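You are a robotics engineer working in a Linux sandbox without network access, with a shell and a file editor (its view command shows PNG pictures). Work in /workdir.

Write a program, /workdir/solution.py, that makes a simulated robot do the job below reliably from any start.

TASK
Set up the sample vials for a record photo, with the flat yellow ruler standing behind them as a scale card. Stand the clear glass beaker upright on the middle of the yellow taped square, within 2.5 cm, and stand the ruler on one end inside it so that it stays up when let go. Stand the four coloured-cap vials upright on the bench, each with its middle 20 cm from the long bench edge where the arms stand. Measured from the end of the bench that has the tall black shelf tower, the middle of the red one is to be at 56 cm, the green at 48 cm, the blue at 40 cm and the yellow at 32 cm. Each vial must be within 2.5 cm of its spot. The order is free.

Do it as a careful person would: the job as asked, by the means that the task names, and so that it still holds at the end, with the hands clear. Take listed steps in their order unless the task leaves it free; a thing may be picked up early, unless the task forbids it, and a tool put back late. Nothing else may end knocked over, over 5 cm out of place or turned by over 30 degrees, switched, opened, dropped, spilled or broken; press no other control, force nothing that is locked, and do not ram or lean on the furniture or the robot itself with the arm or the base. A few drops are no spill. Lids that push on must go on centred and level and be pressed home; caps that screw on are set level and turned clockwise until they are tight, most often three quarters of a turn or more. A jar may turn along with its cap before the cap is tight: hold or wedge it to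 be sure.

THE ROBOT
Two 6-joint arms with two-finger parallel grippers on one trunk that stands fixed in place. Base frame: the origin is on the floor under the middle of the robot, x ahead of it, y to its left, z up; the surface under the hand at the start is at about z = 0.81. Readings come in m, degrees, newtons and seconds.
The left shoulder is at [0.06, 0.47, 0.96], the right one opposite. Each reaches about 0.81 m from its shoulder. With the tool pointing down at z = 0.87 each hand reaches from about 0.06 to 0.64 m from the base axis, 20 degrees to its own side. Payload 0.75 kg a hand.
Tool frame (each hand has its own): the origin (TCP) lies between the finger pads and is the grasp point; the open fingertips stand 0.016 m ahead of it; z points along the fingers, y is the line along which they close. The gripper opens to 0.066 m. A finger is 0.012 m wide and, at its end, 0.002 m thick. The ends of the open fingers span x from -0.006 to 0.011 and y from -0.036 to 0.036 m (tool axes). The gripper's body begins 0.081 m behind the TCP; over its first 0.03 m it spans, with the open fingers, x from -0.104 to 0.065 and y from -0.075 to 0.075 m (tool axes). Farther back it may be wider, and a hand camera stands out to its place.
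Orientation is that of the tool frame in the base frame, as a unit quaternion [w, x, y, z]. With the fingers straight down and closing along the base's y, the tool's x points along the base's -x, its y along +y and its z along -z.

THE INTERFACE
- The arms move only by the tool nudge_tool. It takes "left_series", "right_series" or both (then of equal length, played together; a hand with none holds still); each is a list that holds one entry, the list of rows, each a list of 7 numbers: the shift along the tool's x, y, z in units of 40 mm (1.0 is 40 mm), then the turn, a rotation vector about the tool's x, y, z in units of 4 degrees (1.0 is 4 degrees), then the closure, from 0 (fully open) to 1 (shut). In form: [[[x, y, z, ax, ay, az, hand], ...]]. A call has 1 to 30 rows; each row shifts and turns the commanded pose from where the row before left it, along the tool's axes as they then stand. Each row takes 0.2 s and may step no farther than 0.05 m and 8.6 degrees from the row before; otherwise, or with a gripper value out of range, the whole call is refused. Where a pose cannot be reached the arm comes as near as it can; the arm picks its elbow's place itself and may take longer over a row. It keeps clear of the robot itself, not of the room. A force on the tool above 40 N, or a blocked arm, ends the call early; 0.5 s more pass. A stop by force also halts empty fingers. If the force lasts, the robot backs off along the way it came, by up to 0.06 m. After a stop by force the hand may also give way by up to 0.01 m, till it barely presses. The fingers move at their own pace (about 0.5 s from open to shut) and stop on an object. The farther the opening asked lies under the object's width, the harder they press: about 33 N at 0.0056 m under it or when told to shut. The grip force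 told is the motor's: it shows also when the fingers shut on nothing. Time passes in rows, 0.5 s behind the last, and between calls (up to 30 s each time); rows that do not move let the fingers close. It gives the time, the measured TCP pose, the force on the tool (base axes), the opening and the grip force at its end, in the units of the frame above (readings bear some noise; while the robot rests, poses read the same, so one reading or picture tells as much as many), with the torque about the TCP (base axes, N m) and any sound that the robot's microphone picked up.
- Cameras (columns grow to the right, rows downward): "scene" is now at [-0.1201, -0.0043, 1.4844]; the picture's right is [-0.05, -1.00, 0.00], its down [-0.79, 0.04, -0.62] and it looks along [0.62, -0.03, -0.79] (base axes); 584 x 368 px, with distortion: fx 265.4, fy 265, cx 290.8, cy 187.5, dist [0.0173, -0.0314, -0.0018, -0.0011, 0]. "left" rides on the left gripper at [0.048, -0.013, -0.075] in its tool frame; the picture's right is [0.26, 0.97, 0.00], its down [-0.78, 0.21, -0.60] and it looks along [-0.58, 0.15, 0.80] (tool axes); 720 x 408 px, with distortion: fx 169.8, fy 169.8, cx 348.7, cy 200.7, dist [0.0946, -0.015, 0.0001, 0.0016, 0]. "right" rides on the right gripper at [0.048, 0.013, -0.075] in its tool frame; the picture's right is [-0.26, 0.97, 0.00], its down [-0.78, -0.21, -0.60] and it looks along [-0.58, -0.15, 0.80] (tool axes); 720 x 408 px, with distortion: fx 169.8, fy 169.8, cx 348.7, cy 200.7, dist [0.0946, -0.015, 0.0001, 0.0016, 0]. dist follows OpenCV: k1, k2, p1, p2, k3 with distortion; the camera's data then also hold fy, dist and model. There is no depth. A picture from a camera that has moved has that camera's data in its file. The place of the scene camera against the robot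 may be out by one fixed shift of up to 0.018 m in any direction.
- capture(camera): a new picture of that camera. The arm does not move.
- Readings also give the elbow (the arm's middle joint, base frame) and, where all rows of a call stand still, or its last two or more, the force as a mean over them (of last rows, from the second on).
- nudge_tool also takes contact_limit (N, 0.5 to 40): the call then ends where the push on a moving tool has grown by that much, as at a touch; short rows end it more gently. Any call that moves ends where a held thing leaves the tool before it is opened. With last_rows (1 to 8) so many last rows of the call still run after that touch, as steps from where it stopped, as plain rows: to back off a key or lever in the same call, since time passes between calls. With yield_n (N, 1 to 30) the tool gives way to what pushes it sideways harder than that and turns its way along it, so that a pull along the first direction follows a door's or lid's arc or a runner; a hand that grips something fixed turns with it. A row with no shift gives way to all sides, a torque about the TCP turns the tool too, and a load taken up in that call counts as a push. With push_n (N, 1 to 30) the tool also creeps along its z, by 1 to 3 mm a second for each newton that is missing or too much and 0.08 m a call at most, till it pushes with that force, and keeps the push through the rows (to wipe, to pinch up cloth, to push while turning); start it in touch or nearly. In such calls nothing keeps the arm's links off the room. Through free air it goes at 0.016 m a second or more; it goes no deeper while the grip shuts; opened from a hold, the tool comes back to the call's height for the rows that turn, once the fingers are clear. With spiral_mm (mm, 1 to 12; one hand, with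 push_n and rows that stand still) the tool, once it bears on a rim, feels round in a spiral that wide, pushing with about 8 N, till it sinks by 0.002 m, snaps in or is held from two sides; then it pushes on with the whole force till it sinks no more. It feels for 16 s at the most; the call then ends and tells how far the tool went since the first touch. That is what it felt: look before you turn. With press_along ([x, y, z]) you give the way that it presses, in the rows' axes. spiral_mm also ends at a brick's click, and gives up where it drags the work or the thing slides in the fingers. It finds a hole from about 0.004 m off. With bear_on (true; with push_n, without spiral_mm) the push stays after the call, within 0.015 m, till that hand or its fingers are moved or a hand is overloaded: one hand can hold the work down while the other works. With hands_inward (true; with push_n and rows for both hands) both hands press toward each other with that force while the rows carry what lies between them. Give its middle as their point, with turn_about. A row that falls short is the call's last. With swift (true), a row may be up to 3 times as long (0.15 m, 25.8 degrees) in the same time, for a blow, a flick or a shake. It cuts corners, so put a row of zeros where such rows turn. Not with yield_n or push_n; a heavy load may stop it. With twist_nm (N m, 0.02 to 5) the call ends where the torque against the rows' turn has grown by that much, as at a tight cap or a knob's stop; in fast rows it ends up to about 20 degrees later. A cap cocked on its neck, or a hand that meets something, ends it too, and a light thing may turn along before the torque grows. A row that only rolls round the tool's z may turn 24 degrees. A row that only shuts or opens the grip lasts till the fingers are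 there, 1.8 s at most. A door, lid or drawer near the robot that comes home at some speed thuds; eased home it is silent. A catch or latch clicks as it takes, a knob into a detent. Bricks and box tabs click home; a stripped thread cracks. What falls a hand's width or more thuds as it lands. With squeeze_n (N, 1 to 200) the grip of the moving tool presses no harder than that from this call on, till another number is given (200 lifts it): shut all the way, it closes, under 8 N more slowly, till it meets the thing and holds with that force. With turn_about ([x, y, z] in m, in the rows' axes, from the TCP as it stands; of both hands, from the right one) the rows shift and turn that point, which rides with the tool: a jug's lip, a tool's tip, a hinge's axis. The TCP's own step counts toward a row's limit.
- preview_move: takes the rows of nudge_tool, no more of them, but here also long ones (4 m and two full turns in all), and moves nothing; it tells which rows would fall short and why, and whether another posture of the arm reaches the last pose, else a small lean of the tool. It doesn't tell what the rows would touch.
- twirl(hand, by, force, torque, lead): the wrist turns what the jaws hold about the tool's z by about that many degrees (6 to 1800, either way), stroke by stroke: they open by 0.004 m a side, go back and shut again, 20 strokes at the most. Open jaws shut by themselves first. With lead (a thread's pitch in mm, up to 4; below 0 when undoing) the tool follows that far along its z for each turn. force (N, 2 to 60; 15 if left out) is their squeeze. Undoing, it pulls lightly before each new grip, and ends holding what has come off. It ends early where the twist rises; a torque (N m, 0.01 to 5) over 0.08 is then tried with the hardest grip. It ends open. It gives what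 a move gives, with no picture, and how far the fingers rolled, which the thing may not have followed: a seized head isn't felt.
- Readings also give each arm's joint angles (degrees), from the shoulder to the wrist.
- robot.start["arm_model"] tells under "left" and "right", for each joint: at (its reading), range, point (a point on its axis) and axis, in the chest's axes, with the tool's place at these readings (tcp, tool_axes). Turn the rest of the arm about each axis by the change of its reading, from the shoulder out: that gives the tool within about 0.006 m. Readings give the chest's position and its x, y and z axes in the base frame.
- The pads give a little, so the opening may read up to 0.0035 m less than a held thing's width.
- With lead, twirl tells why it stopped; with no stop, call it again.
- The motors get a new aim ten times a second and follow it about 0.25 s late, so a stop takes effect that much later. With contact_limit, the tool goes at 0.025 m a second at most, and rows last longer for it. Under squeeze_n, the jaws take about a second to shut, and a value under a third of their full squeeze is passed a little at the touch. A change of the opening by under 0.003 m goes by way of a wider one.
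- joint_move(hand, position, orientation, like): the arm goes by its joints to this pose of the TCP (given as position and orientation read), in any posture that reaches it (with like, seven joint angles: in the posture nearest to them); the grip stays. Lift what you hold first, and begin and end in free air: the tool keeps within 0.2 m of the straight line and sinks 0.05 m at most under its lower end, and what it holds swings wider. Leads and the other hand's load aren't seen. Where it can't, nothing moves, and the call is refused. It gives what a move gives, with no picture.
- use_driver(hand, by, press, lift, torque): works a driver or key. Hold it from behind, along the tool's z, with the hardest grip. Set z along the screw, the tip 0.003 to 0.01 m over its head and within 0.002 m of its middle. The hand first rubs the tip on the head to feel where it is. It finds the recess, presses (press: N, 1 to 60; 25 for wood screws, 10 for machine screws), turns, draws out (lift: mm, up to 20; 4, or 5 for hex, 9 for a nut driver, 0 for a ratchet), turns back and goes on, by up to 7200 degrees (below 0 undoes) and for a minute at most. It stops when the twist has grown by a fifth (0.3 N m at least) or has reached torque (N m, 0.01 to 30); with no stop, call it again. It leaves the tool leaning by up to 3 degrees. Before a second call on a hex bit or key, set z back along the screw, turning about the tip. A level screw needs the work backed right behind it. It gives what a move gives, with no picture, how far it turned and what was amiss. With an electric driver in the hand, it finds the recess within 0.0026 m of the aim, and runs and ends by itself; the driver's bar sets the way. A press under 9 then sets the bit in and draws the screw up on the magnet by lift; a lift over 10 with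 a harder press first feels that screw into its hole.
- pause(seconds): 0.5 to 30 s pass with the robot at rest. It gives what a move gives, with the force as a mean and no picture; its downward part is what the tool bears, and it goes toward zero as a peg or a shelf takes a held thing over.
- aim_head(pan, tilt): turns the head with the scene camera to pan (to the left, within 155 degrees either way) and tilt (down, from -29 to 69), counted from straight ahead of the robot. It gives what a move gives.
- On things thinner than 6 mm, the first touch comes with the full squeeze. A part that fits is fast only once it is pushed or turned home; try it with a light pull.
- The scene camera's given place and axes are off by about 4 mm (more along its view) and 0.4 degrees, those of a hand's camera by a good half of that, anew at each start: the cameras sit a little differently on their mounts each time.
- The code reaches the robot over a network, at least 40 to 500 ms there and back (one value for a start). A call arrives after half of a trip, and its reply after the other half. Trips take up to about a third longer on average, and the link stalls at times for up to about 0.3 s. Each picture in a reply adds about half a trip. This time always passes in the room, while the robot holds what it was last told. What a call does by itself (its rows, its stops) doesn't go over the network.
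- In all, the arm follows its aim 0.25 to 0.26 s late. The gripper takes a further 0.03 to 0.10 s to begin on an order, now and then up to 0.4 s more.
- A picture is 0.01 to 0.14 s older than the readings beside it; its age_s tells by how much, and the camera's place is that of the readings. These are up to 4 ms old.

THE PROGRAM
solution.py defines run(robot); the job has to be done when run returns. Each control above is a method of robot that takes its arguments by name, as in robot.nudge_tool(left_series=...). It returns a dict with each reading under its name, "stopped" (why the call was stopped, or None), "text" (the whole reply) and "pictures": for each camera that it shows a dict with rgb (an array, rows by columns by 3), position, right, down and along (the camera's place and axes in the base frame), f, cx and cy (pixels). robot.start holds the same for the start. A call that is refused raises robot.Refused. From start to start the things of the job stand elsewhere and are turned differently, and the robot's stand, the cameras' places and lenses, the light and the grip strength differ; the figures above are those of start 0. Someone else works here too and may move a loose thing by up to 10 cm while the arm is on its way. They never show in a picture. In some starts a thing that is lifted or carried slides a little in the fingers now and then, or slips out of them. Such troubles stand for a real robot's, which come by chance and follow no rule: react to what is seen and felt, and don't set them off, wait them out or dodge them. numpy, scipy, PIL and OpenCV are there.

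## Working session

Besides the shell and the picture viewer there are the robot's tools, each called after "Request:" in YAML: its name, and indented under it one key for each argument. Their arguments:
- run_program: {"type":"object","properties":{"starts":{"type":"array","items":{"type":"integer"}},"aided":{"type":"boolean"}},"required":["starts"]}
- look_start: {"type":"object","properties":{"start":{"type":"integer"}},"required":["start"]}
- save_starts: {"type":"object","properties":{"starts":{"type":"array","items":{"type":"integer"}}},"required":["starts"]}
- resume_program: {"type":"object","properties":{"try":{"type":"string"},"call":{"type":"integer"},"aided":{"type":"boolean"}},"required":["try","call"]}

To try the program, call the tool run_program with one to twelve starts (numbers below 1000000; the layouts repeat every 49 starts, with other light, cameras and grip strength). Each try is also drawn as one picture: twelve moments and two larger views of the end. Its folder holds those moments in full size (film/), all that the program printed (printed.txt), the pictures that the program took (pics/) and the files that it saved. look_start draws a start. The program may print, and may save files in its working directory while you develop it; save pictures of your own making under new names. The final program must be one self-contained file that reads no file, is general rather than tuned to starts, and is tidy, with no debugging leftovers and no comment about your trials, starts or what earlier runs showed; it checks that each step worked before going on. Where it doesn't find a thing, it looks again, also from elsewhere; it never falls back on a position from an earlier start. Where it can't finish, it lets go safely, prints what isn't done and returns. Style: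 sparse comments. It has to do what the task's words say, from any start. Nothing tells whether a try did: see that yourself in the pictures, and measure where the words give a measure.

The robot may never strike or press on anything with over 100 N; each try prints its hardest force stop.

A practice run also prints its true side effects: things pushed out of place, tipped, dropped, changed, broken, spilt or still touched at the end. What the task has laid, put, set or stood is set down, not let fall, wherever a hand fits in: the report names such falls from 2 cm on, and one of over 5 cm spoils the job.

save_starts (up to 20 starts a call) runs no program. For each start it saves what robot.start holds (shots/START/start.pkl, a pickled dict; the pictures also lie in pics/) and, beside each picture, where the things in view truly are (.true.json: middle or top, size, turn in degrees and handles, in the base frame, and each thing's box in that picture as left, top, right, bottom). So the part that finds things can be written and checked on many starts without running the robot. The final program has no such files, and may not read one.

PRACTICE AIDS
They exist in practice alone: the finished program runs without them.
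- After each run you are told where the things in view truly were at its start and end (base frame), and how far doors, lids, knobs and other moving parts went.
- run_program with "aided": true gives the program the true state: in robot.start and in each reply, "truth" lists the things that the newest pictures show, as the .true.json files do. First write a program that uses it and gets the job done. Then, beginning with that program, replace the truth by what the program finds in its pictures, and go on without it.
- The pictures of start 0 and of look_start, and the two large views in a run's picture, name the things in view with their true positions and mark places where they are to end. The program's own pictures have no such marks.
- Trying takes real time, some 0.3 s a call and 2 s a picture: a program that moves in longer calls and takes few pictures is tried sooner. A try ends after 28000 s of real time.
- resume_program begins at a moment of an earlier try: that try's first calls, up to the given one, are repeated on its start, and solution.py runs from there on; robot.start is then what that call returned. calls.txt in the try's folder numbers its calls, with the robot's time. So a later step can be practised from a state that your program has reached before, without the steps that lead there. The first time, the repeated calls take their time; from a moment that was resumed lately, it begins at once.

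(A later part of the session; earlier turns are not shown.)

```bash
cd /workdir; cat src/a_base.py src/b_world.py
```

```text
"""Sets up four sample vials and a ruler standing in a beaker for a record photo.

One filter estimates the things on the bench together with the errors of the cameras and
the arms. Every grasp is aimed from fresh pictures, and every result is looked at again.
"""
import collections
import contextlib
import itertools

import cv2
import numpy as np
from scipy.spatial import cKDTree
from scipy.spatial.transform import Rotation

BENCH_Z = 0.81
ROW_FROM_EDGE = 0.20
ROW_FROM_END = {"red": 0.56, "green": 0.48, "blue": 0.40, "yellow": 0.32}

VIAL_H, VIAL_R, CAP_R, CAP_AT = 0.046, 0.0075, 0.0068, 0.0445
BEAKER_H, BEAKER_R = 0.095, 0.034
RULER_L, RULER_W, RULER_T, RULER_LEAN = 0.312, 0.034, 0.003, np.radians(29)
TAPE_AT, TAPE_W = 0.049, 0.008
HUES = {"red": (0, 20), "yellow": (54, 29), "green": (138, 35), "blue": (213, 25)}

HANDS = ("left", "right")
OPEN, TIP = 0.066, 0.016
# Finger sections in the tool frame: z, x from, x to, then y from, y to beyond the pad.
FINGER = np.array([[0.016, -0.0055, 0.005, 0.0, 0.002],
                   [-0.040, -0.017, 0.016, 0.005, 0.023],
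                   [-0.055, -0.022, 0.023, 0.006, 0.027],
                   [-0.081, -0.022, 0.018, 0.007, 0.028]])
UP = np.array([0.0, 0.0, 1.0])


class Trouble(Exception):
    """A step did not go as planned."""


def unit(v):
    return v / np.maximum(np.linalg.norm(v, axis=-1, keepdims=True), 1e-12)


def turn(vector):
    return cv2.Rodrigues(np.array(vector, float))[0]


def turn_of(matrix):
    return Rotation.from_matrix(matrix).as_rotvec()


def heading(yaw):
    return np.stack([np.cos(yaw), np.sin(yaw), np.zeros_like(yaw, float)], -1)


def on_bench(xy, height=0.0):
    xy = np.asarray(xy, float)[..., :2]
    return np.concatenate([xy, np.full(xy.shape[:-1] + (1,), BENCH_Z + height)], -1)


def wrap(angle, period=2 * np.pi):
    return (angle + period / 2) % period - period / 2


def tool_axes(yaw, tilt):
    """The tool leaning from straight down by tilt, toward yaw; its fingers close level."""
    return turn(UP * yaw) @ turn([0, np.pi - tilt, 0])


def ruler_axes(state):
    return turn(UP * state[3]) @ turn([0, state[4], 0]) @ turn([state[5], 0, 0])


def compose(frame, pose):
    return frame[0] + frame[1] @ pose[0], frame[1] @ pose[1]


def relative(frame, pose):
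    return frame[1].T @ (pose[0] - frame[0]), frame[1].T @ pose[1]


def shifted(pose, vector):
    return pose[0] + vector, pose[1]


def carried(pose, points):
    return points @ pose[1].T + pose[0]


def facing(pose):
    return np.arctan2(-pose[1][0, 1], pose[1][1, 1])


def blend(a, b, share):
    return a[0] + share * (b[0] - a[0]), turn(share * turn_of(b[1] @ a[1].T)) @ a[1]


def trace(waypoints, step):
    """Poses after the first waypoint, at most step apart; a turn counts as a 0.25 m lever's arc."""
    poses = []
    for a, b in zip(waypoints, waypoints[1:]):
        length = max(np.linalg.norm(b[0] - a[0]), 0.25 * np.linalg.norm(turn_of(b[1] @ a[1].T)))
        count = int(np.ceil(length / step))
        poses += [blend(a, b, (k + 1) / count) for k in range(count)]
    return poses or [waypoints[-1]]


class Arm:
    """Kinematics of one arm, in radians and the base frame."""

    JOINTS = [0, 1, 3, 4, 5, 6]

    def __init__(self, model, chest):
        pick = lambda key: np.array(model[key], float)[self.JOINTS]
        self.zero, self.range = np.radians(pick("at")), np.radians(pick("range"))
        self.axes, self.points = unit(pick("axis")), pick("point") + chest
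        self.tcp = np.array(model["tcp"]) + chest
        self.tool = Rotation.from_matrix(np.array(model["tool_axes"]).T).as_matrix()
        self.shoulder = self.points[1]
        self.wrist_back = np.linalg.norm(self.tcp - self.points[4])
        self.links = np.linalg.norm(np.diff(self.points[[1, 2, 4]], axis=0), axis=1)

    def chain(self, q):
        R, t, axes, points = np.eye(3), np.zeros(3), [], []
        for axis, point, angle in zip(self.axes, self.points, q - self.zero):
            axes.append(R @ axis)
            points.append(R @ point + t)
            R = R @ turn(axis * angle)
            t = points[-1] - R @ point
        return R @ self.tcp + t, R @ self.tool, np.array(axes), np.array(points)

    def pose(self, q):
        return self.chain(q)[:2]

    def jacobian(self, q):
        p, _, axes, points = self.chain(q)
        return np.vstack([np.cross(axes, p - points).T, axes.T])

    def solve(self, p, R, q):
        q = np.array(q, float)
        for _ in range(40):
            here, now, axes, points = self.chain(q)
            error = np.r_[p - here, 0.2 * turn_of(R @ now.T)]
            if np.linalg.norm(error) < 2e-5:
                break
            J = np.vstack([np.cross(axes, here - points).T, 0.2 * axes.T])
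            step = np.linalg.solve(J.T @ J + 2e-5 * np.eye(6), J.T @ error)
            q += step / max(1.0, np.abs(step).max() / 0.3)
        return q

    def azimuth(self, p):
        return np.arctan2(p[1] - self.shoulder[1], p[0] - self.shoulder[0])

    def wrist(self, p, R):
        return p - self.wrist_back * R[:, 2] - self.shoulder

    def bend(self, p, R):
        """Angle between the forearm and the tool; the wrist is singular where it is zero."""
        wrist = self.wrist(p, R)
        length, (upper, fore) = np.linalg.norm(wrist), self.links
        cosine = np.clip((fore ** 2 + length ** 2 - upper ** 2) / (2 * fore * length), -1, 1)
        forearm = turn(unit(np.cross(UP, wrist)) * np.arccos(cosine)) @ unit(wrist)
        return np.arccos(np.clip(forearm @ R[:, 2], -1, 1))


class Picture:
    """A white-balanced picture with its lens; position and axes are the best known pose."""

    def __init__(self, camera, data):
        self.camera = camera
        self.position = self.read_position = np.array(data["position"], float)
        axes = np.array([data["right"], data["down"], data["along"]], float).T
        self.axes = self.read_axes = Rotation.from_matrix(axes).as_matrix()
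        self.f = np.array([data["f"], data.get("fy", data["f"])], float)
        self.centre = np.array([data["cx"], data["cy"]], float)
        self.dist = np.array(data.get("dist", np.zeros(5)), float)
        rgb = np.asarray(data["rgb"], np.float32)
        self.size = np.array(rgb.shape[1::-1])
        self.hidden = np.zeros(rgb.shape[:2], np.float32)
        self.widest = np.linalg.norm(self.rays([[0, 0], self.size], np.eye(3))[:, :2], axis=1).max()

        glare = np.clip((rgb[..., :2].min(2) - 235) / 15, 0, 1)
        burnt = np.clip((rgb.min(2, keepdims=True) - 195) / 30, 0, 1)
        grey = rgb.mean(2)
        low, high = np.percentile(grey, [15, 60])
        cast = np.median(rgb[(grey >= low) & (grey <= high)], axis=0) + 1.0
        rgb = rgb * (cast.mean() / cast)
        self.grey = rgb.mean(2)
        self.light = np.log(self.grey + 12.0)
        self.warmth = (rgb @ [0.5, 0.5, -0.6]).astype(np.float32)
        rgb = cv2.GaussianBlur(rgb + burnt * (self.grey[..., None] - rgb), (0, 0), 0.6)
        hue = cv2.cvtColor(rgb, cv2.COLOR_RGB2HSV)[..., 0]
        chroma, value = rgb.max(2) - rgb.min(2), rgb.max(2)
        self.tint, self.vivid = {}, {}
        for name, (middle, half) in HUES.items():
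            fits = np.clip(3.0 - 3.0 * np.abs(wrap(hue - middle, 360.0)) / half + 0.75, 0, 1)
            self.tint[name] = (chroma * fits).astype(np.float32)
            self.vivid[name] = self.tint[name] / (value + 50.0)
        self.yellowish = np.maximum(np.clip(self.vivid["yellow"] / 0.15, 0, 1), glare)
        self.cache = {}

    def project(self, points, pose=None):
        position, axes = pose or (self.position, self.axes)
        local = (points - position) @ axes
        depth = np.maximum(local[..., 2], 1e-6)
        x, y = local[..., 0] / depth, local[..., 1] / depth
        r2 = x * x + y * y
        beyond = r2 > 1.2 * self.widest ** 2
        r2 = np.where(beyond, 0.0, r2)
        k1, k2, p1, p2, k3 = self.dist
        gain = 1 + r2 * (k1 + r2 * (k2 + r2 * k3))
        bent = np.stack([x * gain + 2 * p1 * x * y + p2 * (r2 + 2 * x * x),
                         y * gain + 2 * p2 * x * y + p1 * (r2 + 2 * y * y)], -1)
        return np.where(beyond[..., None], -1e4, bent * self.f + self.centre)

    def rays(self, pixels, axes=None):
        flat = ((np.array(pixels, float) - self.centre) / self.f).reshape(-1, 1, 2)
        flat = cv2.undistortPointsIter(flat, np.eye(3), self.dist, None, None, (3, 50, 1e-8))
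        return np.c_[flat[:, 0], np.ones(len(flat))] @ (self.axes if axes is None else axes).T

    def at_height(self, pixel, height):
        ray = self.rays([pixel])[0]
        return self.position + ray * (BENCH_Z + height - self.position[2]) / min(ray[2], -1e-3)

    def sample(self, image, pixels, outside=0.0):
        flat = np.asarray(pixels, np.float32).reshape(-1, 2)
        grid = np.resize(flat, (len(flat) // 1024 + 1, 1024, 2))
        values = cv2.remap(image, grid, None, cv2.INTER_LINEAR, borderValue=(outside,) * 4)
        return values.reshape((-1,) + image.shape[2:])[:len(flat)].reshape(
            np.shape(pixels)[:-1] + image.shape[2:])

    def shows(self, pixels, margin=3):
        inside = ((pixels > margin) & (pixels < self.size - 1 - margin)).all(-1)
        return inside & (self.sample(self.hidden, pixels) < 0.5)

    def hide(self, points):
        pixels = self.project(points)
        pixels = pixels[pixels[:, 0] > -5e3]
        if len(pixels) > 2:
            hull = cv2.convexHull(pixels.round().astype(np.int32))
            cv2.fillConvexPoly(self.hidden, hull, 1.0)
            cv2.polylines(self.hidden, [hull], True, 1.0, 7)

    def normals(self, points, along, outward=None):
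        """Unit normals in the picture of lines through the points."""
        pixels = self.project(points)
        tangent = unit(self.project(points + 1e-4 * along) - pixels)
        normal = np.stack([-tangent[..., 1], tangent[..., 0]], -1)
        if outward is not None:
            out = self.project(points + 1e-4 * outward) - pixels
            normal *= np.sign((normal * out).sum(-1, keepdims=True))
        return normal

    def pixel_size(self, points):
        """Pixels per metre at the points, across the line of sight."""
        sight = unit(points - self.position)
        first = unit(np.cross(sight, self.axes[:, 1]))
        steps = [self.project(points + 1e-3 * way) - self.project(points)
                 for way in (first, np.cross(sight, first))]
        return np.sqrt(np.abs(np.linalg.det(np.stack(steps, -1)))) / 1e-3

    def blobs(self, colour):
        """Rows of column, row, diameter and vividness of the round patches of a cap colour."""
        if colour not in self.cache:
            tint, vivid = self.tint[colour], self.vivid[colour]
            crest = cv2.dilate(tint, np.ones((7, 7), np.uint8))
            mask = (vivid > 0.085) & (tint > 0.45 * crest)
            count, labels, stats, _ = cv2.connectedComponentsWithStats(mask.astype(np.uint8))
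            found = []
            for label in range(1, count):
                left, top, width, height, area = stats[label]
                if area < 3 or max(width, height) > 70:
                    continue
                box = np.s_[top:top + height, left:left + width]
                rows, columns = np.nonzero(labels[box] == label)
                weight = tint[box][rows, columns]
                vividness = np.percentile(vivid[box][rows, columns], 80)
                middle = np.array([columns @ weight, rows @ weight]) / weight.sum()
                if area > 30:
                    shape = cv2.moments(cv2.convexHull(np.c_[columns, rows].astype(np.int32)))
                    if shape["m00"] > 15:
                        middle = np.array([shape["m10"], shape["m01"]]) / shape["m00"]
                        area = shape["m00"] + width + height
                if vividness > 0.12 and max(width, height) < 2.2 * np.sqrt(area) + 1:
                    found.append([*(middle + [left, top]), np.sqrt(area * 4 / np.pi), vividness])
            self.cache[colour] = np.array(found).reshape(-1, 4)
        return self.cache[colour]

    def gaps(self, name):
        """Each pixel's distance from the nearest one that may belong to the named thing."""
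        mask = np.zeros(self.hidden.shape, np.uint8)
        if name in HUES:
            columns, rows = self.blobs(name)[:, :2].round().astype(int).T
            mask[rows, columns] = 1
        else:
            crest = cv2.dilate(self.warmth, np.ones((5, 5)))
            mask[(self.yellowish > 0.7) & (self.warmth > 0.6 * crest)] = 1
            if name == "ruler":
                mask -= cv2.erode(mask, np.ones((3, 3), np.uint8))
        return np.minimum(cv2.distanceTransform(1 - mask, cv2.DIST_L2, 3), 1e3)

    def grain(self):
        """Per pixel, the fine edges' direction as a doubled angle, and how faint they are."""
        if "grain" not in self.cache:
            light = cv2.GaussianBlur(self.light, (0, 0), 0.6)
            gx, gy = (cv2.Scharr(light, cv2.CV_32F, k, 1 - k) for k in (1, 0))
            tensor = cv2.GaussianBlur(np.dstack([gx * gx - gy * gy, 2 * gx * gy, gx * gx + gy * gy]),
                                      (0, 0), 0.9)
            floor = 6.0 * np.median(tensor[..., 2][self.hidden < 0.5][::7])
            contrast = cv2.morphologyEx(cv2.GaussianBlur(self.light, (0, 0), 1.2), cv2.MORPH_GRADIENT, np.ones((5, 5)))
            self.cache["grain"] = np.dstack([tensor[..., :2] / (tensor[..., 2:] + floor) * (1 - self.hidden[..., None]),
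                                             np.clip((0.8 - contrast) / 0.3, 0, 1)])
        return self.cache["grain"]

    def edginess(self, points, along, faint):
        """How well edges run along lines through the points, and which points the picture shows."""
        pixels, normal = self.project(points), self.normals(points, along)
        grain = self.sample(self.grain(), pixels)
        fit = (grain[..., 0] * (normal[..., 0] ** 2 - normal[..., 1] ** 2)
               + grain[..., 1] * 2 * normal[..., 0] * normal[..., 1])
        return fit * (grain[..., 2] if faint else 1), self.shows(pixels)


class Belief:
    """A Gaussian over named blocks of numbers."""

    def __init__(self):
        self.mean, self.cov, self.index = np.zeros(0), np.zeros((0, 0)), {}

    def __getitem__(self, name):
        return self.mean[self.index[name]]

    def reset(self, name, mean, spread):
        if name not in self.index:
            self.index[name] = len(self.mean) + np.arange(len(mean))
            self.mean, self.cov = np.pad(self.mean, (0, len(mean))), np.pad(self.cov, (0, len(mean)))
        index = self.index[name]
        self.mean[index] = mean
        self.cov[index], self.cov[:, index] = 0.0, 0.0
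        self.cov[np.ix_(index, index)] = spread if np.ndim(spread) == 2 else np.diag(np.square(spread))

    def fade(self, name, keep, sigma):
        index = self.index[name]
        self.mean[index] *= keep
        self.cov[index] *= keep
        self.cov[:, index] *= keep
< truncated lines 346-701 >
...e:  # only the first rise from the dark top counts, not those of legs and rails beyond it
            response = aside(0.75) - np.maximum.accumulate(aside(-0.75), axis=1)
        peak = (response / (1 + 0.5 * (steps / gate) ** 2))[:, 2:-2].argmax(1) + 2
        rows = np.arange(len(peak))[:, None]
        window = peak[:, None] + np.arange(-2, 3)
        top = response[rows[:, 0], peak]
        weight = np.maximum(response[rows, window] - 0.5 * top[:, None], 0) + 1e-9
        offset = (weight * steps[window]).sum(1) / weight.sum(1)
        found = picture.shows(pixels + offset[:, None] * normal)
        if name == "bench":
            return normal, offset, found & (top > 25)
        inside = pixels + (offset[:, None] - 1.5 * (name == "ruler")) * normal
        return normal, offset, found & (top > 12) & (picture.sample(picture.yellowish, inside) > 0.5)

    def find_cap(self, picture, colour, pixel, scale, gate):
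        """The cap's middle near a pixel. From the side it looks smaller, and a gleam may split it."""
        fallen = self.lying.get(colour) is not None
        blobs = picture.blobs(colour)
        size = blobs[:, 2] / (2 * CAP_R * scale + 0.8)
        blobs = blobs[(size > (0.3 if fallen else 0.58)) & (size < 1.73)]
        gaps = np.linalg.norm(blobs[:, :2] - pixel, axis=1)
        if gaps.min(initial=np.inf) > gate + (0.005 if fallen else 0.003) * scale:
            return None
        parts = np.linalg.norm(blobs[:, :2] - blobs[gaps.argmin(), :2], axis=1) <= fallen * 1.5 * CAP_R * scale
        return np.average(blobs[parts, :2], 0, blobs[parts, 2])

    def track(self, picture, names=None):
        """Fits the belief to a picture. Gives, for each thing in view, the share that was seen."""
        belief = self.belief
        names = [name for name in ("square", "ruler", "bench", *HUES)
                 if name in self.placed and (names is None or name in names)]
        if not names:
            return {}
        mean = self.rough_fit(picture, names)
        for gate in (6, 4, 3, 3):
            pixels, J, owner, index, state = self.linearise(picture, names, mean)
            rows, misses, seen = [np.zeros((0, len(index)))], [np.zeros(0)], {}
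            for name in names:
                mine = owner == name
                shown = self.in_view(picture, name, state, pixels[mine])
                if not shown.any():
                    continue
                if name in HUES:
                    scale = picture.pixel_size(state[name])
                    cap = self.find_cap(picture, name, pixels[mine][0], scale, gate)
                    seen[name] = float(cap is not None)
                    if cap is None:
                        continue
                    slope, miss = J[mine][0], cap - pixels[mine][0]
                    sigma, outlier = 0.4 + 0.0005 * scale, np.linalg.norm(miss)
                else:
                    normal, offset, found = self.find_edges(picture, name, pixels[mine], state, gate)
                    found &= shown
                    seen[name] = (found & (np.abs(offset) < 1.5)).sum() / max(shown.sum(), 6)
                    if gate == 3 and seen[name] < 0.2:
                        continue
                    slope, miss = np.einsum("pa,pak->pk", normal, J[mine])[found], offset[found]
                    sigma, outlier = 0.8, miss
                weight = np.ones(len(miss)) / sigma / np.sqrt(1 + (outlier / (0.5 * gate * sigma)) ** 2)
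                rows.append(slope * weight[:, None])
                misses.append(miss * weight)
            rows = np.vstack(rows)
            innovation = np.concatenate(misses) + rows @ (mean - belief.mean)[index]
            mean = belief.mean + belief.gain(index, rows) @ innovation
        belief.absorb(index, rows, innovation)
        self.repose(picture)
        return seen

    def track_beaker(self, picture, reach):
        """Fits the belief to the beaker's outline in a close picture, if it is there."""
        believed = on_bench(self.belief["beaker"])
        score, foot = best_near(lambda feet: beaker_score(picture, feet) - 400 * (feet[:, 2] - BENCH_Z) ** 2,
                                believed, [reach] * 3, reach / 9)
        if score < 0.23:
            self.false_beakers.append(believed)
            return False
        marks = foot + BEAKER_MARKS
        found = picture.project(marks)
        pixels, J, _, index, _ = self.linearise(picture, ["beaker"], self.belief.mean)
        usable = picture.shows(found, -40) & (pixels[:, 0] > -5e3)
        sigma = (1.0 + 0.002 * picture.pixel_size(marks))[usable, None]
        self.belief.absorb(index, (J[usable] / sigma[..., None]).reshape(-1, len(index)),
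                           ((found - pixels)[usable] / sigma).ravel())
        self.repose(picture)
        return True

    def track_fallen(self, picture, colour):
        """Lays a fallen vial's axis along the middle of its label."""
        yaws = self.lying[colour] + np.radians(np.arange(-44, 45, 2))
        label = self.belief[colour] - np.arange(12, 31, 3)[:, None, None] * 0.001 * heading(yaws)
        pixels = picture.project(label)
        if picture.shows(pixels).mean() > 0.9:
            light = picture.sample(picture.grey, pixels).mean(0)
            self.lying[colour] = np.average(yaws, weights=np.maximum(light - (light.max() + light.min()) / 2, 1e-6))

    def beaker_stayed(self, scene):
        """Whether the beaker's outline shows about as well as it did in the last overview."""
        now, before = (best_near(lambda feet: beaker_score(picture, feet), on_bench(self.belief["beaker"]),
                                 [0.004, 0.004, 0], 0.002)[0] for picture in (scene, self.overview))
        if now < 0.35 * before:
            self.placed.discard("beaker")
        return "beaker" in self.placed

    def put(self, name, mean, spread):
        self.belief.reset(name, mean, spread)
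        self.placed.add(name)

    def stand(self, name, xy):
        self.lying[name] = None
        if name == "beaker":
            self.put(name, xy[:2], [0.004, 0.004])
        else:
            self.put(name, on_bench(xy, CAP_AT), [0.005, 0.005, 0.001])

    def loosen(self, name, spread=(0.002, 0.002)):
        """Widens a block's uncertainty, as for a thing that may have been nudged."""
        index = self.belief.index[name][:len(spread)]
        self.belief.cov[index, index] += np.square(spread)

    def loosen_grip(self):
        """Allows for the held ruler having slid along its length or swung between the pads."""
        along = np.r_[ruler_axes(self.belief["ruler"])[:, 0], 0, 0, 0]
        index = self.belief.index["ruler"]
        self.belief.cov[np.ix_(index, index)] += np.outer(along, along) * 0.012 ** 2
        self.loosen("ruler", [0.002, 0.0, 0.002, 0.02, 0.05, 0.03])

    def put_ruler(self, pose, spread, hand=None):
        """Notes the ruler's pose: in the base frame, or in the frame of the hand that holds it."""
        self.ruler_hand = hand
        self.put("ruler", np.r_[pose[0], Rotation.from_matrix(pose[1]).as_euler("ZYX")], spread)

    def find_square(self, picture):
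        place, fit = match_yellow(picture, square_pattern, 0.10, np.radians(np.arange(-42, 45, 6)))
        if fit > 0.3:
            self.put("square", place, [0.02, 0.02, 0.06])

    def find_lying_ruler(self, picture):
        place, fit = match_yellow(picture, ruler_pattern, 0.18, np.radians(np.arange(0, 180, 3)))
        if fit > 0.5:
            self.put_ruler((on_bench(place, RULER_T / 2), turn(UP * place[2])),
                           [0.008, 0.008, 0.0002, 0.03, 0.001, 0.001])
        else:
            self.placed.discard("ruler")

    def find_ruler(self, pictures):
        """Finds the ruler lying on the bench or, if that fits better, standing near the square."""
        self.find_lying_ruler(pictures[0])
        to_beat = 0.72
        if "ruler" in self.placed:
            middle, axes = self.ruler_pose()
            flat = ruler_score(pictures, middle[None], axes.T[:1])[0]
            to_beat = max(to_beat, flat)
            if flat < 0.6:
                self.placed.discard("ruler")
        if "square" in self.placed:
            spots = np.array(list(itertools.product(np.arange(-10, 11) * 0.012, repeat=2)))
            for yaw in np.radians(np.arange(0, 360, 6)):
                middles, axes = standing_ruler(self.belief["square"][:2] + spots, yaw, RULER_LEAN)
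                scores = ruler_score(pictures, middles, axes.T[:1])
                if scores.max() > to_beat:
                    to_beat = scores.max()
                    self.put_ruler((middles[scores.argmax()], axes), [0.008, 0.008, 0.002, 0.1, 0.02, 0.1])
        for picture in pictures:
            self.track(picture, ["ruler"])

    def ruler_stands(self):
        """Whether it is up so steeply that only the beaker round its foot can be holding it."""
        if "ruler" not in self.placed:
            return False
        middle, axes = self.ruler_pose()
        return axes[2, 0] > 0.75 and middle[2] - RULER_L / 2 * axes[2, 0] < BENCH_Z + 0.025

    def find_border(self, picture, out, spans):
        """Strength and distance from the square of the first straight rise to the wide, pale floor."""
        distances = np.arange(0.09, 0.9, 0.002)
        points = on_bench(self.belief["square"]) + distances[:, None, None] * out + np.outer(spans, np.cross(UP, out))
        pixels = [picture.project(points + k * out) for k in (-0.004, 0.004, 0.05)]
        inner, outer, beyond = (picture.sample(picture.light, where) for where in pixels)
        beyond = np.where(picture.shows(pixels[2]), beyond, outer)
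        rise = np.clip(np.minimum(outer, beyond) - inner, 0, 1) * picture.shows(pixels[0]) * picture.shows(pixels[1])
        if "ruler" in self.placed:
            middle, axes = self.ruler_pose()
            rise *= (np.abs((points - middle) @ axes)[..., :2] > [RULER_L / 2 + 0.015, RULER_W / 2 + 0.015]).any(-1)
        score = np.convolve(np.sort(rise, axis=1)[:, 3:-3].mean(1), np.ones(3) / 3, "same")
        first = np.argmax(score > 0.25)
        peak = first + score[first:first + 6].argmax()
        return score[peak], distances[peak]

    def find_bench(self, scene, overhead):
        """Finds the corner of the near edge and the tower's end, which is on the robot's right."""
        square, along = self.belief["square"], np.linspace(-0.15, 0.15, 16)
        end_fit, to_end, yaw = max((*self.find_border(scene, heading(yaw - np.pi / 2), along - 0.1), yaw)
                                   for yaw in square[2] + np.radians(np.arange(-4, 4.1, 0.5)))
        edges = [self.find_border(picture, -heading(yaw), along + middle)
                 for picture in overhead for middle in (-0.3, -0.15, 0.0, 0.15, 0.3)]
        edges = [distance for fit, distance in edges if fit > 0.25]
        agreeing = max(([d for d in edges if abs(d - one) < 0.015] for one in edges), key=len, default=[])
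        if end_fit > 0.25 and len(agreeing) > max(1, len(edges) / 2):
            corner = on_bench(square) + to_end * heading(yaw - np.pi / 2) - np.mean(agreeing) * heading(yaw)
            self.put("bench", [*corner[:2], yaw], [0.012, 0.008, 0.015])

    def is_bare(self, spot):
        """Whether the last overview shows nothing but dark bench round the spot."""
        picture = self.overview
        disc = on_bench(spot) + np.vstack([r * heading(np.arange(24) * np.pi / 12) for r in (0.015, 0.03, 0.045)])
        bench = np.median(picture.sample(picture.light, bench_view(picture, 0.0, 0.02, (0.3, 0.6), (-0.3, 0.3))[2]))
        return np.mean(picture.sample(picture.light, picture.project(disc)) > bench + 0.8) < 0.03

    def within_reach(self, point):
        return 0.15 < point[0] < 0.85 and min(
            np.linalg.norm((point - arm.shoulder)[:2]) for arm in self.arms.values()) < 0.80

    def best_vial(self, pictures, colour):
        """The likeliest vial of a colour: its score, its cap's place and, if it lies, its yaw."""
        options = [(-np.inf, None, None)]
        for picture in pictures:
            for blob in picture.blobs(colour):
                cap = picture.at_height(blob[:2], CAP_AT)
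                if not (self.within_reach(cap) and picture.shows(blob[:2])):
                    continue
                unmoved = colour in self.placed and np.linalg.norm(cap - self.belief[colour]) < 0.010
                options.append((vial_score(pictures, colour, cap, UP) + 0.3 * unmoved, cap, None))
                cap = picture.at_height(blob[:2], VIAL_R)
                if 0.5 < blob[2] / (2 * CAP_R * picture.pixel_size(cap) + 0.8) < 1.8:
                    options += [(vial_score(pictures, colour, cap, heading(yaw)) - 0.2, cap, yaw)
                                for yaw in np.radians(np.arange(0, 360, 15))]
        return max(options, key=lambda option: option[0])

    def find_vial(self, pictures, colour):
        score, cap, yaw = self.best_vial(pictures, colour)
        if score < 0.55:
            self.placed.discard(colour)
            return
        if colour not in self.placed or np.linalg.norm(cap - self.belief[colour]) > 0.007:
            self.put(colour, cap, [0.008, 0.008, 0.001])
        self.lying[colour] = yaw
        if yaw is not None:
            self.track_fallen(pictures[0], colour)

    def find_beaker(self, pictures):
        """Goes by the ruler if that leans on its rim; else picks the likeliest outline.

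        The last known place is favoured, and places that were found empty are not.
        """
        if self.ruler_stands():
            middle, axes = self.ruler_pose()
            at_rim = middle + axes[:, 0] * (BENCH_Z + BEAKER_H - middle[2]) / axes[2, 0]
            self.stand("beaker", at_rim - 0.026 * unit(axes[:, 0] * [1, 1, 0]))
            return
        weights = np.array([3.0 if picture.camera == "scene" else 1.0 for picture in pictures])
        score = lambda feet, faint=True: weights @ [beaker_score(p, feet, faint) for p in pictures] / weights.sum()
        grid = on_bench(np.stack(np.meshgrid(np.arange(0.24, 0.85, 0.005), np.arange(-0.65, 0.65, 0.005)), -1))
        coarse = np.array([score(row) for row in grid], np.float32)
        peaks = coarse == cv2.dilate(coarse, np.ones((9, 9), np.uint8))
        spots = [spot for spot in grid[peaks][np.argsort(-coarse[peaks])] if self.within_reach(spot)][:8]
        last = [on_bench(self.belief["beaker"])] if "beaker" in self.placed else []
        near = lambda foot, others: sum(np.linalg.norm(foot - other) < 0.025 for other in others)
        found = [best_near(score, spot, [0.006, 0.006, 0], 0.002) for spot in spots + last]
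        merit, foot = max(((fit + 0.05 * near(foot, last) - 0.06 * near(foot, self.false_beakers), foot)
                           for fit, foot in found), key=lambda f: f[0])
        if merit > 0.06:
            self.stand("beaker", best_near(lambda feet: score(feet, False), foot, [0.006, 0.006, 0], 0.002)[1])
        else:
            self.placed.discard("beaker")
```

```bash
cd /workdir; sed -n 340,360p src/a_base.py; sed -n 1,345p src/b_world.py
```

```text
    def fade(self, name, keep, sigma):
        index = self.index[name]
        self.mean[index] *= keep
        self.cov[index] *= keep
        self.cov[:, index] *= keep
        self.cov[index, index] += (1 - keep ** 2) * np.square(sigma)

    def gain(self, index, J):
        """Kalman gain for rows J over the numbers at index, scaled to unit noise."""
        inner = np.eye(len(index)) + J.T @ J @ self.cov[np.ix_(index, index)]
        return self.cov[:, index] @ np.linalg.solve(inner, J.T)

    def absorb(self, index, J, innovation):
        gain = self.gain(index, J)
        self.mean += gain @ innovation
        self.cov -= gain @ J @ self.cov[index]
        self.cov = (self.cov + self.cov.T) / 2


BEAKER_MARKS = np.vstack([BEAKER_R * heading(np.arange(4) * np.pi / 2) + BEAKER_H * UP, 0.5 * BEAKER_H * UP, 0 * UP])


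def rectangle(half_x, half_y, count_x, count_y):
    """Points on a rectangle's sides, with the directions along and out of them."""
    points, outward = [], []
    for side in (-1, 1):
        for s in (np.arange(count_x) + 0.5) / count_x * 2 - 1:
            points.append([0.9 * s * half_x, side * half_y, 0])
            outward.append([0, side, 0])
        for s in (np.arange(count_y) + 0.5) / count_y * 2 - 1:
            points.append([side * half_x, 0.9 * s * half_y, 0])
            outward.append([side, 0, 0])
    return np.array(points), np.array(outward, float)


def finger_points(opening, side, steps=4):
    depths = np.concatenate([np.linspace(a, b, steps, endpoint=False)
                             for a, b in zip(FINGER[:-1, 0], FINGER[1:, 0])] + [FINGER[-1:, 0]])
    x0, x1, y0, y1 = (np.interp(-depths, -FINGER[:, 0], FINGER[:, k]) for k in range(1, 5))
    return np.stack([np.c_[x, side * (opening / 2 + y), depths]
                     for x in (x0, (x0 + x1) / 2, x1) for y in (y0, y1)], 1)


def bench_view(picture, height, step, x_range=(0.10, 0.90), y_range=(-0.80, 0.80)):
    xs, ys = np.arange(*x_range, step), np.arange(*y_range, step)
    return xs, ys, picture.project(on_bench(np.stack(np.meshgrid(xs, ys, indexing="ij"), -1), height))


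def match_yellow(picture, pattern, reach, yaws):
    """Best place and yaw of a flat yellow pattern on the bench, and how well it fits (0 to 1)."""
    step = 0.003
    xs, ys, pixels = bench_view(picture, 0.001, step)
    yellow = np.clip(picture.sample(picture.vivid["yellow"], pixels) / 0.10 - 1, 0, 1)
    span = np.arange(-int(reach / step), int(reach / step) + 1) * step
    dx, dy = np.meshgrid(span, span, indexing="ij")
    best = (-np.inf, None)
    for yaw in yaws:
        inside, around = pattern(np.abs(dx * np.cos(yaw) + dy * np.sin(yaw)),
                                 np.abs(dy * np.cos(yaw) - dx * np.sin(yaw)))
        kernel = (inside / inside.sum() - around / around.sum()).astype(np.float32)
        score = cv2.filter2D(yellow, -1, kernel, borderType=cv2.BORDER_CONSTANT)
        i, j = np.unravel_index(score.argmax(), score.shape)
        best = max(best, (score[i, j], (xs[i], ys[j], yaw)), key=lambda b: b[0])
    return np.array(best[1]), best[0]


def square_pattern(a, b):
    ring = np.abs(np.maximum(a, b) - TAPE_AT)
    return ring < 0.005, (ring > 0.010) & (ring < 0.020)


def ruler_pattern(a, b):
    out = np.maximum(a - RULER_L / 2, b - RULER_W / 2)
    return out < 0, (out > 0.003) & (out < 0.018)


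def paleness(picture, cap, axis):
    """How much a vial's label would stand out from the bench beside it."""
    body = cap - np.outer([0.016, 0.023, 0.030], axis)
    side = 0.014 * unit(np.cross(axis, cap - picture.position))
    middle, *beside = (picture.sample(picture.light, picture.project(body + k * side)).mean() for k in (0, -1, 1))
    return np.clip(middle - np.mean(beside), -0.3, 0.7) + np.clip(middle - max(beside), -0.3, 0.3)


def vial_score(pictures, colour, cap, axis):
    """Evidence for a coloured cap with a dark neck and a pale body leading from it against the axis."""
    total = 0.0
    for picture in pictures:
        pixel = picture.project(cap)
        if not picture.shows(pixel):
            continue
        scale = picture.pixel_size(cap)
        blobs = picture.blobs(colour)
        size = blobs[:, 2] / (2 * CAP_R * scale + 0.8)
        off = np.linalg.norm(blobs[:, :2] - pixel, axis=1) / (1.5 + 0.003 * scale)
        match = np.exp(-0.5 * off ** 2 - 0.5 * (np.log(size) / 0.35) ** 2).max(initial=0.0)
        neck, label = picture.sample(picture.light, picture.project(cap - np.outer([0.006, 0.023], axis)))
        neckless = (1 - axis[2]) * np.clip(0.4 - (label - neck), 0, 0.4)
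        merged = axis[2] * (picture.sample(picture.vivid[colour], pixel) > 0.12)
        total += match * (0.6 + paleness(picture, cap, axis) - neckless) - 0.2 * (1 - match) * (1 - merged)
    return total


def beaker_score(picture, feet, faint=False):
    """Evidence for an upright beaker's rim, base and walls, even all round, at each of the feet.

    With faint, only edges as weak as those of far-off glass count.
    """
    feet = feet[:, None]
    level = (picture.position - feet) * [1, 1, 0]
    toward, aside = unit(level), np.cross(UP, unit(level))
    angles = (np.arange(32)[:, None] + 0.5) * np.pi / 16
    ring = np.cos(angles) * toward + np.sin(angles) * aside
    cosine = BEAKER_R / np.maximum(np.linalg.norm(level, axis=-1, keepdims=True), 1.01 * BEAKER_R)
    walls = [np.linspace(0.010, BEAKER_H - 0.010, 8)[:, None] * UP
             + (BEAKER_R - 0.0005) * (cosine * toward + side * np.sqrt(1 - cosine ** 2) * aside) for side in (-1, 1)]
    points = feet + np.concatenate([(BEAKER_R + 0.0005) * ring + (BEAKER_H - 0.0015) * UP,
                                    (BEAKER_R - 0.002) * ring + 0.002 * UP, *walls], 1)
    along = np.concatenate([np.cross(UP, ring)] * 2 + [np.broadcast_to(UP, ring[:, :16].shape)], 1)
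    edges, shown = picture.edginess(points, along, faint)
    arcs, shown = (values.reshape(-1, 20, 4).mean(2) for values in (edges, shown))
    weights = np.repeat([0.35 / 8, 0.25 / 8, 0.4 / 4], [8, 8, 4]) * (np.ones_like(shown) if faint else 0.15 + 0.85 * shown)
    weights /= weights.sum(1, keepdims=True)
    mean = (arcs * weights).sum(1)
    return mean - 0.4 * np.sqrt(((arcs - mean[:, None]) ** 2 * weights).sum(1))


def best_near(score, centre, reach, step):
    """The highest score on a grid round the centre, refined once, and where it is."""
    for _ in range(2):
        spans = [np.arange(-round(r / step), round(r / step) + 1) * step for r in reach]
        grid = centre + np.array(list(itertools.product(*spans)))
        scores = np.concatenate([score(part) for part in np.array_split(grid, len(grid) // 300 + 1)])
        centre, reach, step = grid[scores.argmax()], np.minimum(reach, step), step / 3
    return scores.max(), centre


def ruler_score(pictures, middles, ways):
    """The share of yellow along the middle lines of rulers, over all the pictures."""
    points = middles[:, None] + np.linspace(-0.07, 0.145, 12)[:, None] * ways[:, None]
    shares = []
    for picture in pictures:
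        pixels = picture.project(points)
        yellow = 0.8 * cv2.dilate(picture.yellowish, np.ones((4, 4))) + 0.2 * picture.yellowish
        shares.append(np.where(picture.shows(pixels), picture.sample(yellow, pixels), 0.5).mean(1))
    return np.mean(shares, axis=0)


def lying_vial(xy, yaw, from_foot):
    """The frame of a fallen vial whose cap points to yaw: x down, z along it."""
    axis = heading(yaw)
    return on_bench(xy, VIAL_R) - from_foot * axis, np.column_stack([-UP, np.cross(UP, axis), axis])


def standing_ruler(beaker, yaw, lean, height=0.0):
    """The ruler's pose when it leans toward yaw with its foot over the beaker's floor."""
    axes = turn(UP * yaw) @ turn([0, lean - np.pi / 2, 0])
    foot = on_bench(beaker, 0.003 + height) - min(0.047 * np.tan(lean), 0.024) * heading(yaw)
    return foot + RULER_L / 2 * axes[:, 0], axes


class World:
    """What is known of the bench, the things on it and the robot's own errors.

    Blocks: "scene" (turn, shift), per hand its joint offsets and a posture-dependent "sway"
    (turn, shift), "square" and "bench" (x, y, yaw), "ruler" (place, yaw, pitch, roll),
    "beaker" (x, y) and per vial the place of its cap.
    """

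    SCENE = np.r_[np.radians([0.4] * 3), [0.008] * 3]
    SWAY = np.r_[np.radians([0.4] * 3), [0.0015] * 3]
    RULER_LET_GO = [0.01] * 3 + [0.1] * 3

    def __init__(self, start):
        self.belief = Belief()
        self.belief.reset("scene", np.zeros(6), self.SCENE)
        self.arms, self.mounts, self.posture = {}, {}, {}
        self.placed, self.lying, self.ruler_hand = set(), {}, None
        self.false_beakers, self.overview = [], None
        for hand in HANDS:
            arm = self.arms[hand] = Arm(start["arm_model"][hand], np.array(start["chest position"]))
            picture = Picture(hand, start["pictures"][hand])
            self.mounts[hand] = (arm.tool.T @ (picture.position - start[hand + "_position"]),
                                 arm.tool.T @ picture.axes)
            self.posture[hand] = arm.zero
            shift = arm.jacobian(arm.zero)[:3] / 0.010
            self.belief.reset(hand, np.zeros(6), np.linalg.inv(
                shift.T @ shift + np.eye(6) / np.radians(4.0) ** 2))
            self.belief.reset(hand + " sway", np.zeros(6), self.SWAY)

    def hand_pose(self, hand, q, state=None):
        state = state or self.belief
        p, R = self.arms[hand].pose(q + state[hand])
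        sway = state[hand + " sway"]
        return p + sway[3:], turn(sway[:3]) @ R

    def joints_for(self, hand, p, R, near):
        offsets, sway = self.belief[hand], self.belief[hand + " sway"]
        return self.arms[hand].solve(p - sway[3:], turn(-sway[:3]) @ R, near + offsets) - offsets

    def camera_pose(self, picture, state=None):
        state = state or self.belief
        if picture.camera == "scene":
            error = state["scene"]
            return picture.read_position + error[3:], picture.read_axes @ turn(error[:3])
        p, R = self.hand_pose(picture.camera, picture.joints, state)
        place, axes = self.mounts[picture.camera]
        return p + R @ place, R @ axes

    def note_posture(self, hand, q, keep=1.0):
        moved = np.linalg.norm(q - self.posture[hand])
        self.belief.fade(hand + " sway", keep * np.exp(-moved / 0.8), self.SWAY)
        self.posture[hand] = q

    def ruler_pose(self, state=None):
        state = state or self.belief
        pose = state["ruler"][:3], ruler_axes(state["ruler"])
        if self.ruler_hand:
            return compose(self.hand_pose(self.ruler_hand, self.posture[self.ruler_hand], state), pose)
        return pose

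    def frame(self, name):
        """A thing's pose: the ruler's middle with x along it, else the foot with z along the axis."""
        if name == "ruler":
            return self.ruler_pose()
        if self.lying.get(name) is None:
            return on_bench(self.belief[name]), np.eye(3)
        return lying_vial(self.belief[name], self.lying[name], CAP_AT - 0.003)

    def admit(self, camera, data, opening=OPEN):
        picture = Picture(camera, data)
        if camera != "scene":
            place, axes = self.mounts[camera]
            R = picture.read_axes @ axes.T
            picture.joints = self.arms[camera].solve(picture.read_position - R @ place, R, self.posture[camera])
            picture.opening = opening
            self.note_posture(camera, picture.joints, 0.98)
        self.repose(picture)
        if camera != "scene":
            p, R = self.hand_pose(camera, picture.joints)
            for side in (-1, 1):
                sections = finger_points(opening, side) @ R.T + p
                picture.hide(sections[:5].reshape(-1, 3))
                picture.hide(sections[4:].reshape(-1, 3))
        return picture

    def repose(self, picture):
        picture.position, picture.axes = self.camera_pose(picture)

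    def outline(self, name, state, eye):
        """Points on the edges of a flat thing, with the directions along and out of them."""
        values = state[name]
        if name == "square":
            points, outward = rectangle(TAPE_AT, TAPE_AT, 6, 6)
            R, origin = turn(UP * values[2]), on_bench(values)
        elif name == "ruler":
            points, outward = rectangle(RULER_L / 2, RULER_W / 2, 14, 4)
            origin, R = self.ruler_pose(state)
            sight = R.T @ (eye - origin) - points
            points[:, 2] = -RULER_T / 2 * np.sign(sight[:, 2]) * np.clip(
                20 * (unit(sight) * outward).sum(1), -1, 1)
        else:
            points = np.array([[x, 0, 0] for x in np.arange(1, 13) * 0.03]
                              + [[0, y, 0] for y in np.arange(1, 25) * 0.04])
            outward = np.repeat([[0, -1.0, 0], [-1.0, 0, 0]], [12, 24], axis=0)
            R, origin = turn(UP * values[2]), on_bench(values)
        return points @ R.T + origin, np.cross(UP, outward) @ R.T, outward @ R.T

    def linearise(self, picture, names, mean):
        """Pixels of the named things' points, and their slopes against the blocks involved."""
        camera = picture.camera
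        mounts = {camera, self.ruler_hand or camera}
        blocks = sorted(mounts) + [hand + " sway" for hand in HANDS if hand in mounts] + names
        state = {name: mean[self.belief.index[name]] for name in blocks}
        pose = self.camera_pose(picture, state)

        def points_of(name):
            if name in HUES:
                return state[name][None]
            if name == "beaker":
                return on_bench(state[name]) + BEAKER_MARKS
            return self.outline(name, state, pose[0])[0]

        points = {name: points_of(name) for name in names}
        stack = lambda parts: np.vstack(list(parts.values()))
        pixels = picture.project(stack(points), pose)
        slopes = []
        for block in blocks:
            for k in range(len(state[block])):
                state[block][k] += 1e-6
                changed = {name: points_of(name) for name in names
                           if name == block or (name == "ruler" and self.ruler_hand)}
                eye = pose if block in names else self.camera_pose(picture, state)
                moved = picture.project(stack({**points, **changed}), eye)
                slopes.append((moved - pixels) / 1e-6)
                state[block][k] -= 1e-6
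        owner = np.repeat(names, [len(points[name]) for name in names])
        index = np.concatenate([self.belief.index[block] for block in blocks])
        picture.position, picture.axes = pose
        return pixels, np.clip(np.stack(slopes, -1), -1e5, 1e5), owner, index, state

    def in_view(self, picture, name, state, pixels):
        shown = picture.shows(pixels)
        if name == "bench":
            points, along, outward = self.outline(name, state, picture.position)
            shown &= ((picture.position - points) * outward).sum(1) < 0.025
            shown &= np.linalg.norm(picture.project(points + 0.01 * along) - pixels, axis=1) > 1.0
        return shown

    def rough_fit(self, picture, names):
        """A first guess of the belief's mean that lays the things on patches of their colour."""
        belief = self.belief
        pixels, J, owner, index, _ = self.linearise(picture, names, belief.mean)
        usable = ((pixels > -60) & (pixels < picture.size + 60)).all(1) & (owner != "bench")
        if not usable.any():
            return belief.mean
        pixels, J, owner = pixels[usable], J[usable], owner[usable]
        worth = np.where(np.isin(owner, list(HUES)), 1.0, 0.1)

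        # The search runs over standard deviations, along the directions that move the picture most.
        values, vectors = np.linalg.eigh(belief.cov[np.ix_(index, index)])
        values, vectors = values[values > 1e-12], vectors[:, values > 1e-12]
        slopes = J @ (vectors * np.sqrt(values))
        weighted = (slopes * np.sqrt(worth * (0.05 + picture.shows(pixels)))[:, None, None]).reshape(-1, len(values))
        _, strength, ways = np.linalg.svd(weighted, full_matrices=False)
        slopes = slopes @ ways.T
        gaps = {name: picture.gaps(name) for name in set(owner)}
        random, best = np.random.default_rng(0), np.zeros((1, len(ways)))
        for width, count in ((9, 4000), (5, 2000), (3, 1500), (2, 1000), (1.5, 600)):
            if width == 9:
                spread = np.minimum(strength / strength[:3].min(), 1) * random.choice([0.7, 1.5, 3.0], (count, 1))
            else:
                spread = np.minimum(width / strength, 0.15 * strength) * random.uniform(0.2, 1, (count, 1))
            draws = best[random.integers(len(best), size=count)]
            draws = np.vstack([best, draws + np.minimum(spread, 3 if width == 9 else 1) * random.standard_normal(draws.shape)])
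            moved = pixels + np.einsum("pak,dk->dpa", slopes, draws, optimize=True)
            near = np.zeros(moved.shape[:2])
            for name in set(owner):
                gap = picture.sample(gaps[name], moved[:, owner == name], 1e3)
                near[:, owner == name] = 1 / (1 + (gap / width) ** 2)
            score = np.where(picture.shows(moved), near, 0.25) @ worth - 0.015 * (draws ** 2).sum(1)
            best = draws[np.argsort(-score)[:int(2 * width ** 1.5)]]
        return belief.mean + belief.cov[:, index] @ (vectors / np.sqrt(values)) @ ways.T @ best[0]

    def find_edges(self, picture, name, pixels, state, gate):
        """Normals of a thing's outline, how far out the picture has it, and where it does."""
        points, along, outward = self.outline(name, state, picture.position)
        normal = picture.normals(points, along, outward)
        if name == "bench":
            gate = gate * gate // 2
        steps = np.arange(-gate - 2, gate + 3.0)
        line = pixels[:, None] + steps[:, None] * normal[:, None]
        image = picture.grey if name == "bench" else picture.warmth
        aside = lambda k: picture.sample(image, line + (k * normal)[:, None])
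        if name == "square":
            half = ((picture.project(points + TAPE_W / 2 * outward) - pixels) * normal).sum(1, keepdims=True)
            half = np.clip(half, 0.5, 12)
            response = (aside(-0.6 * half) + aside(0.6 * half) - aside(-half - 1.5) - aside(half + 1.5)) / 2
        elif name == "ruler":
            response = aside(-0.75) - aside(0.75)
        else:  # only the first rise from the dark top counts, not those of legs and rails beyond it
            response = aside(0.75) - np.maximum.accumulate(aside(-0.75), axis=1)
```

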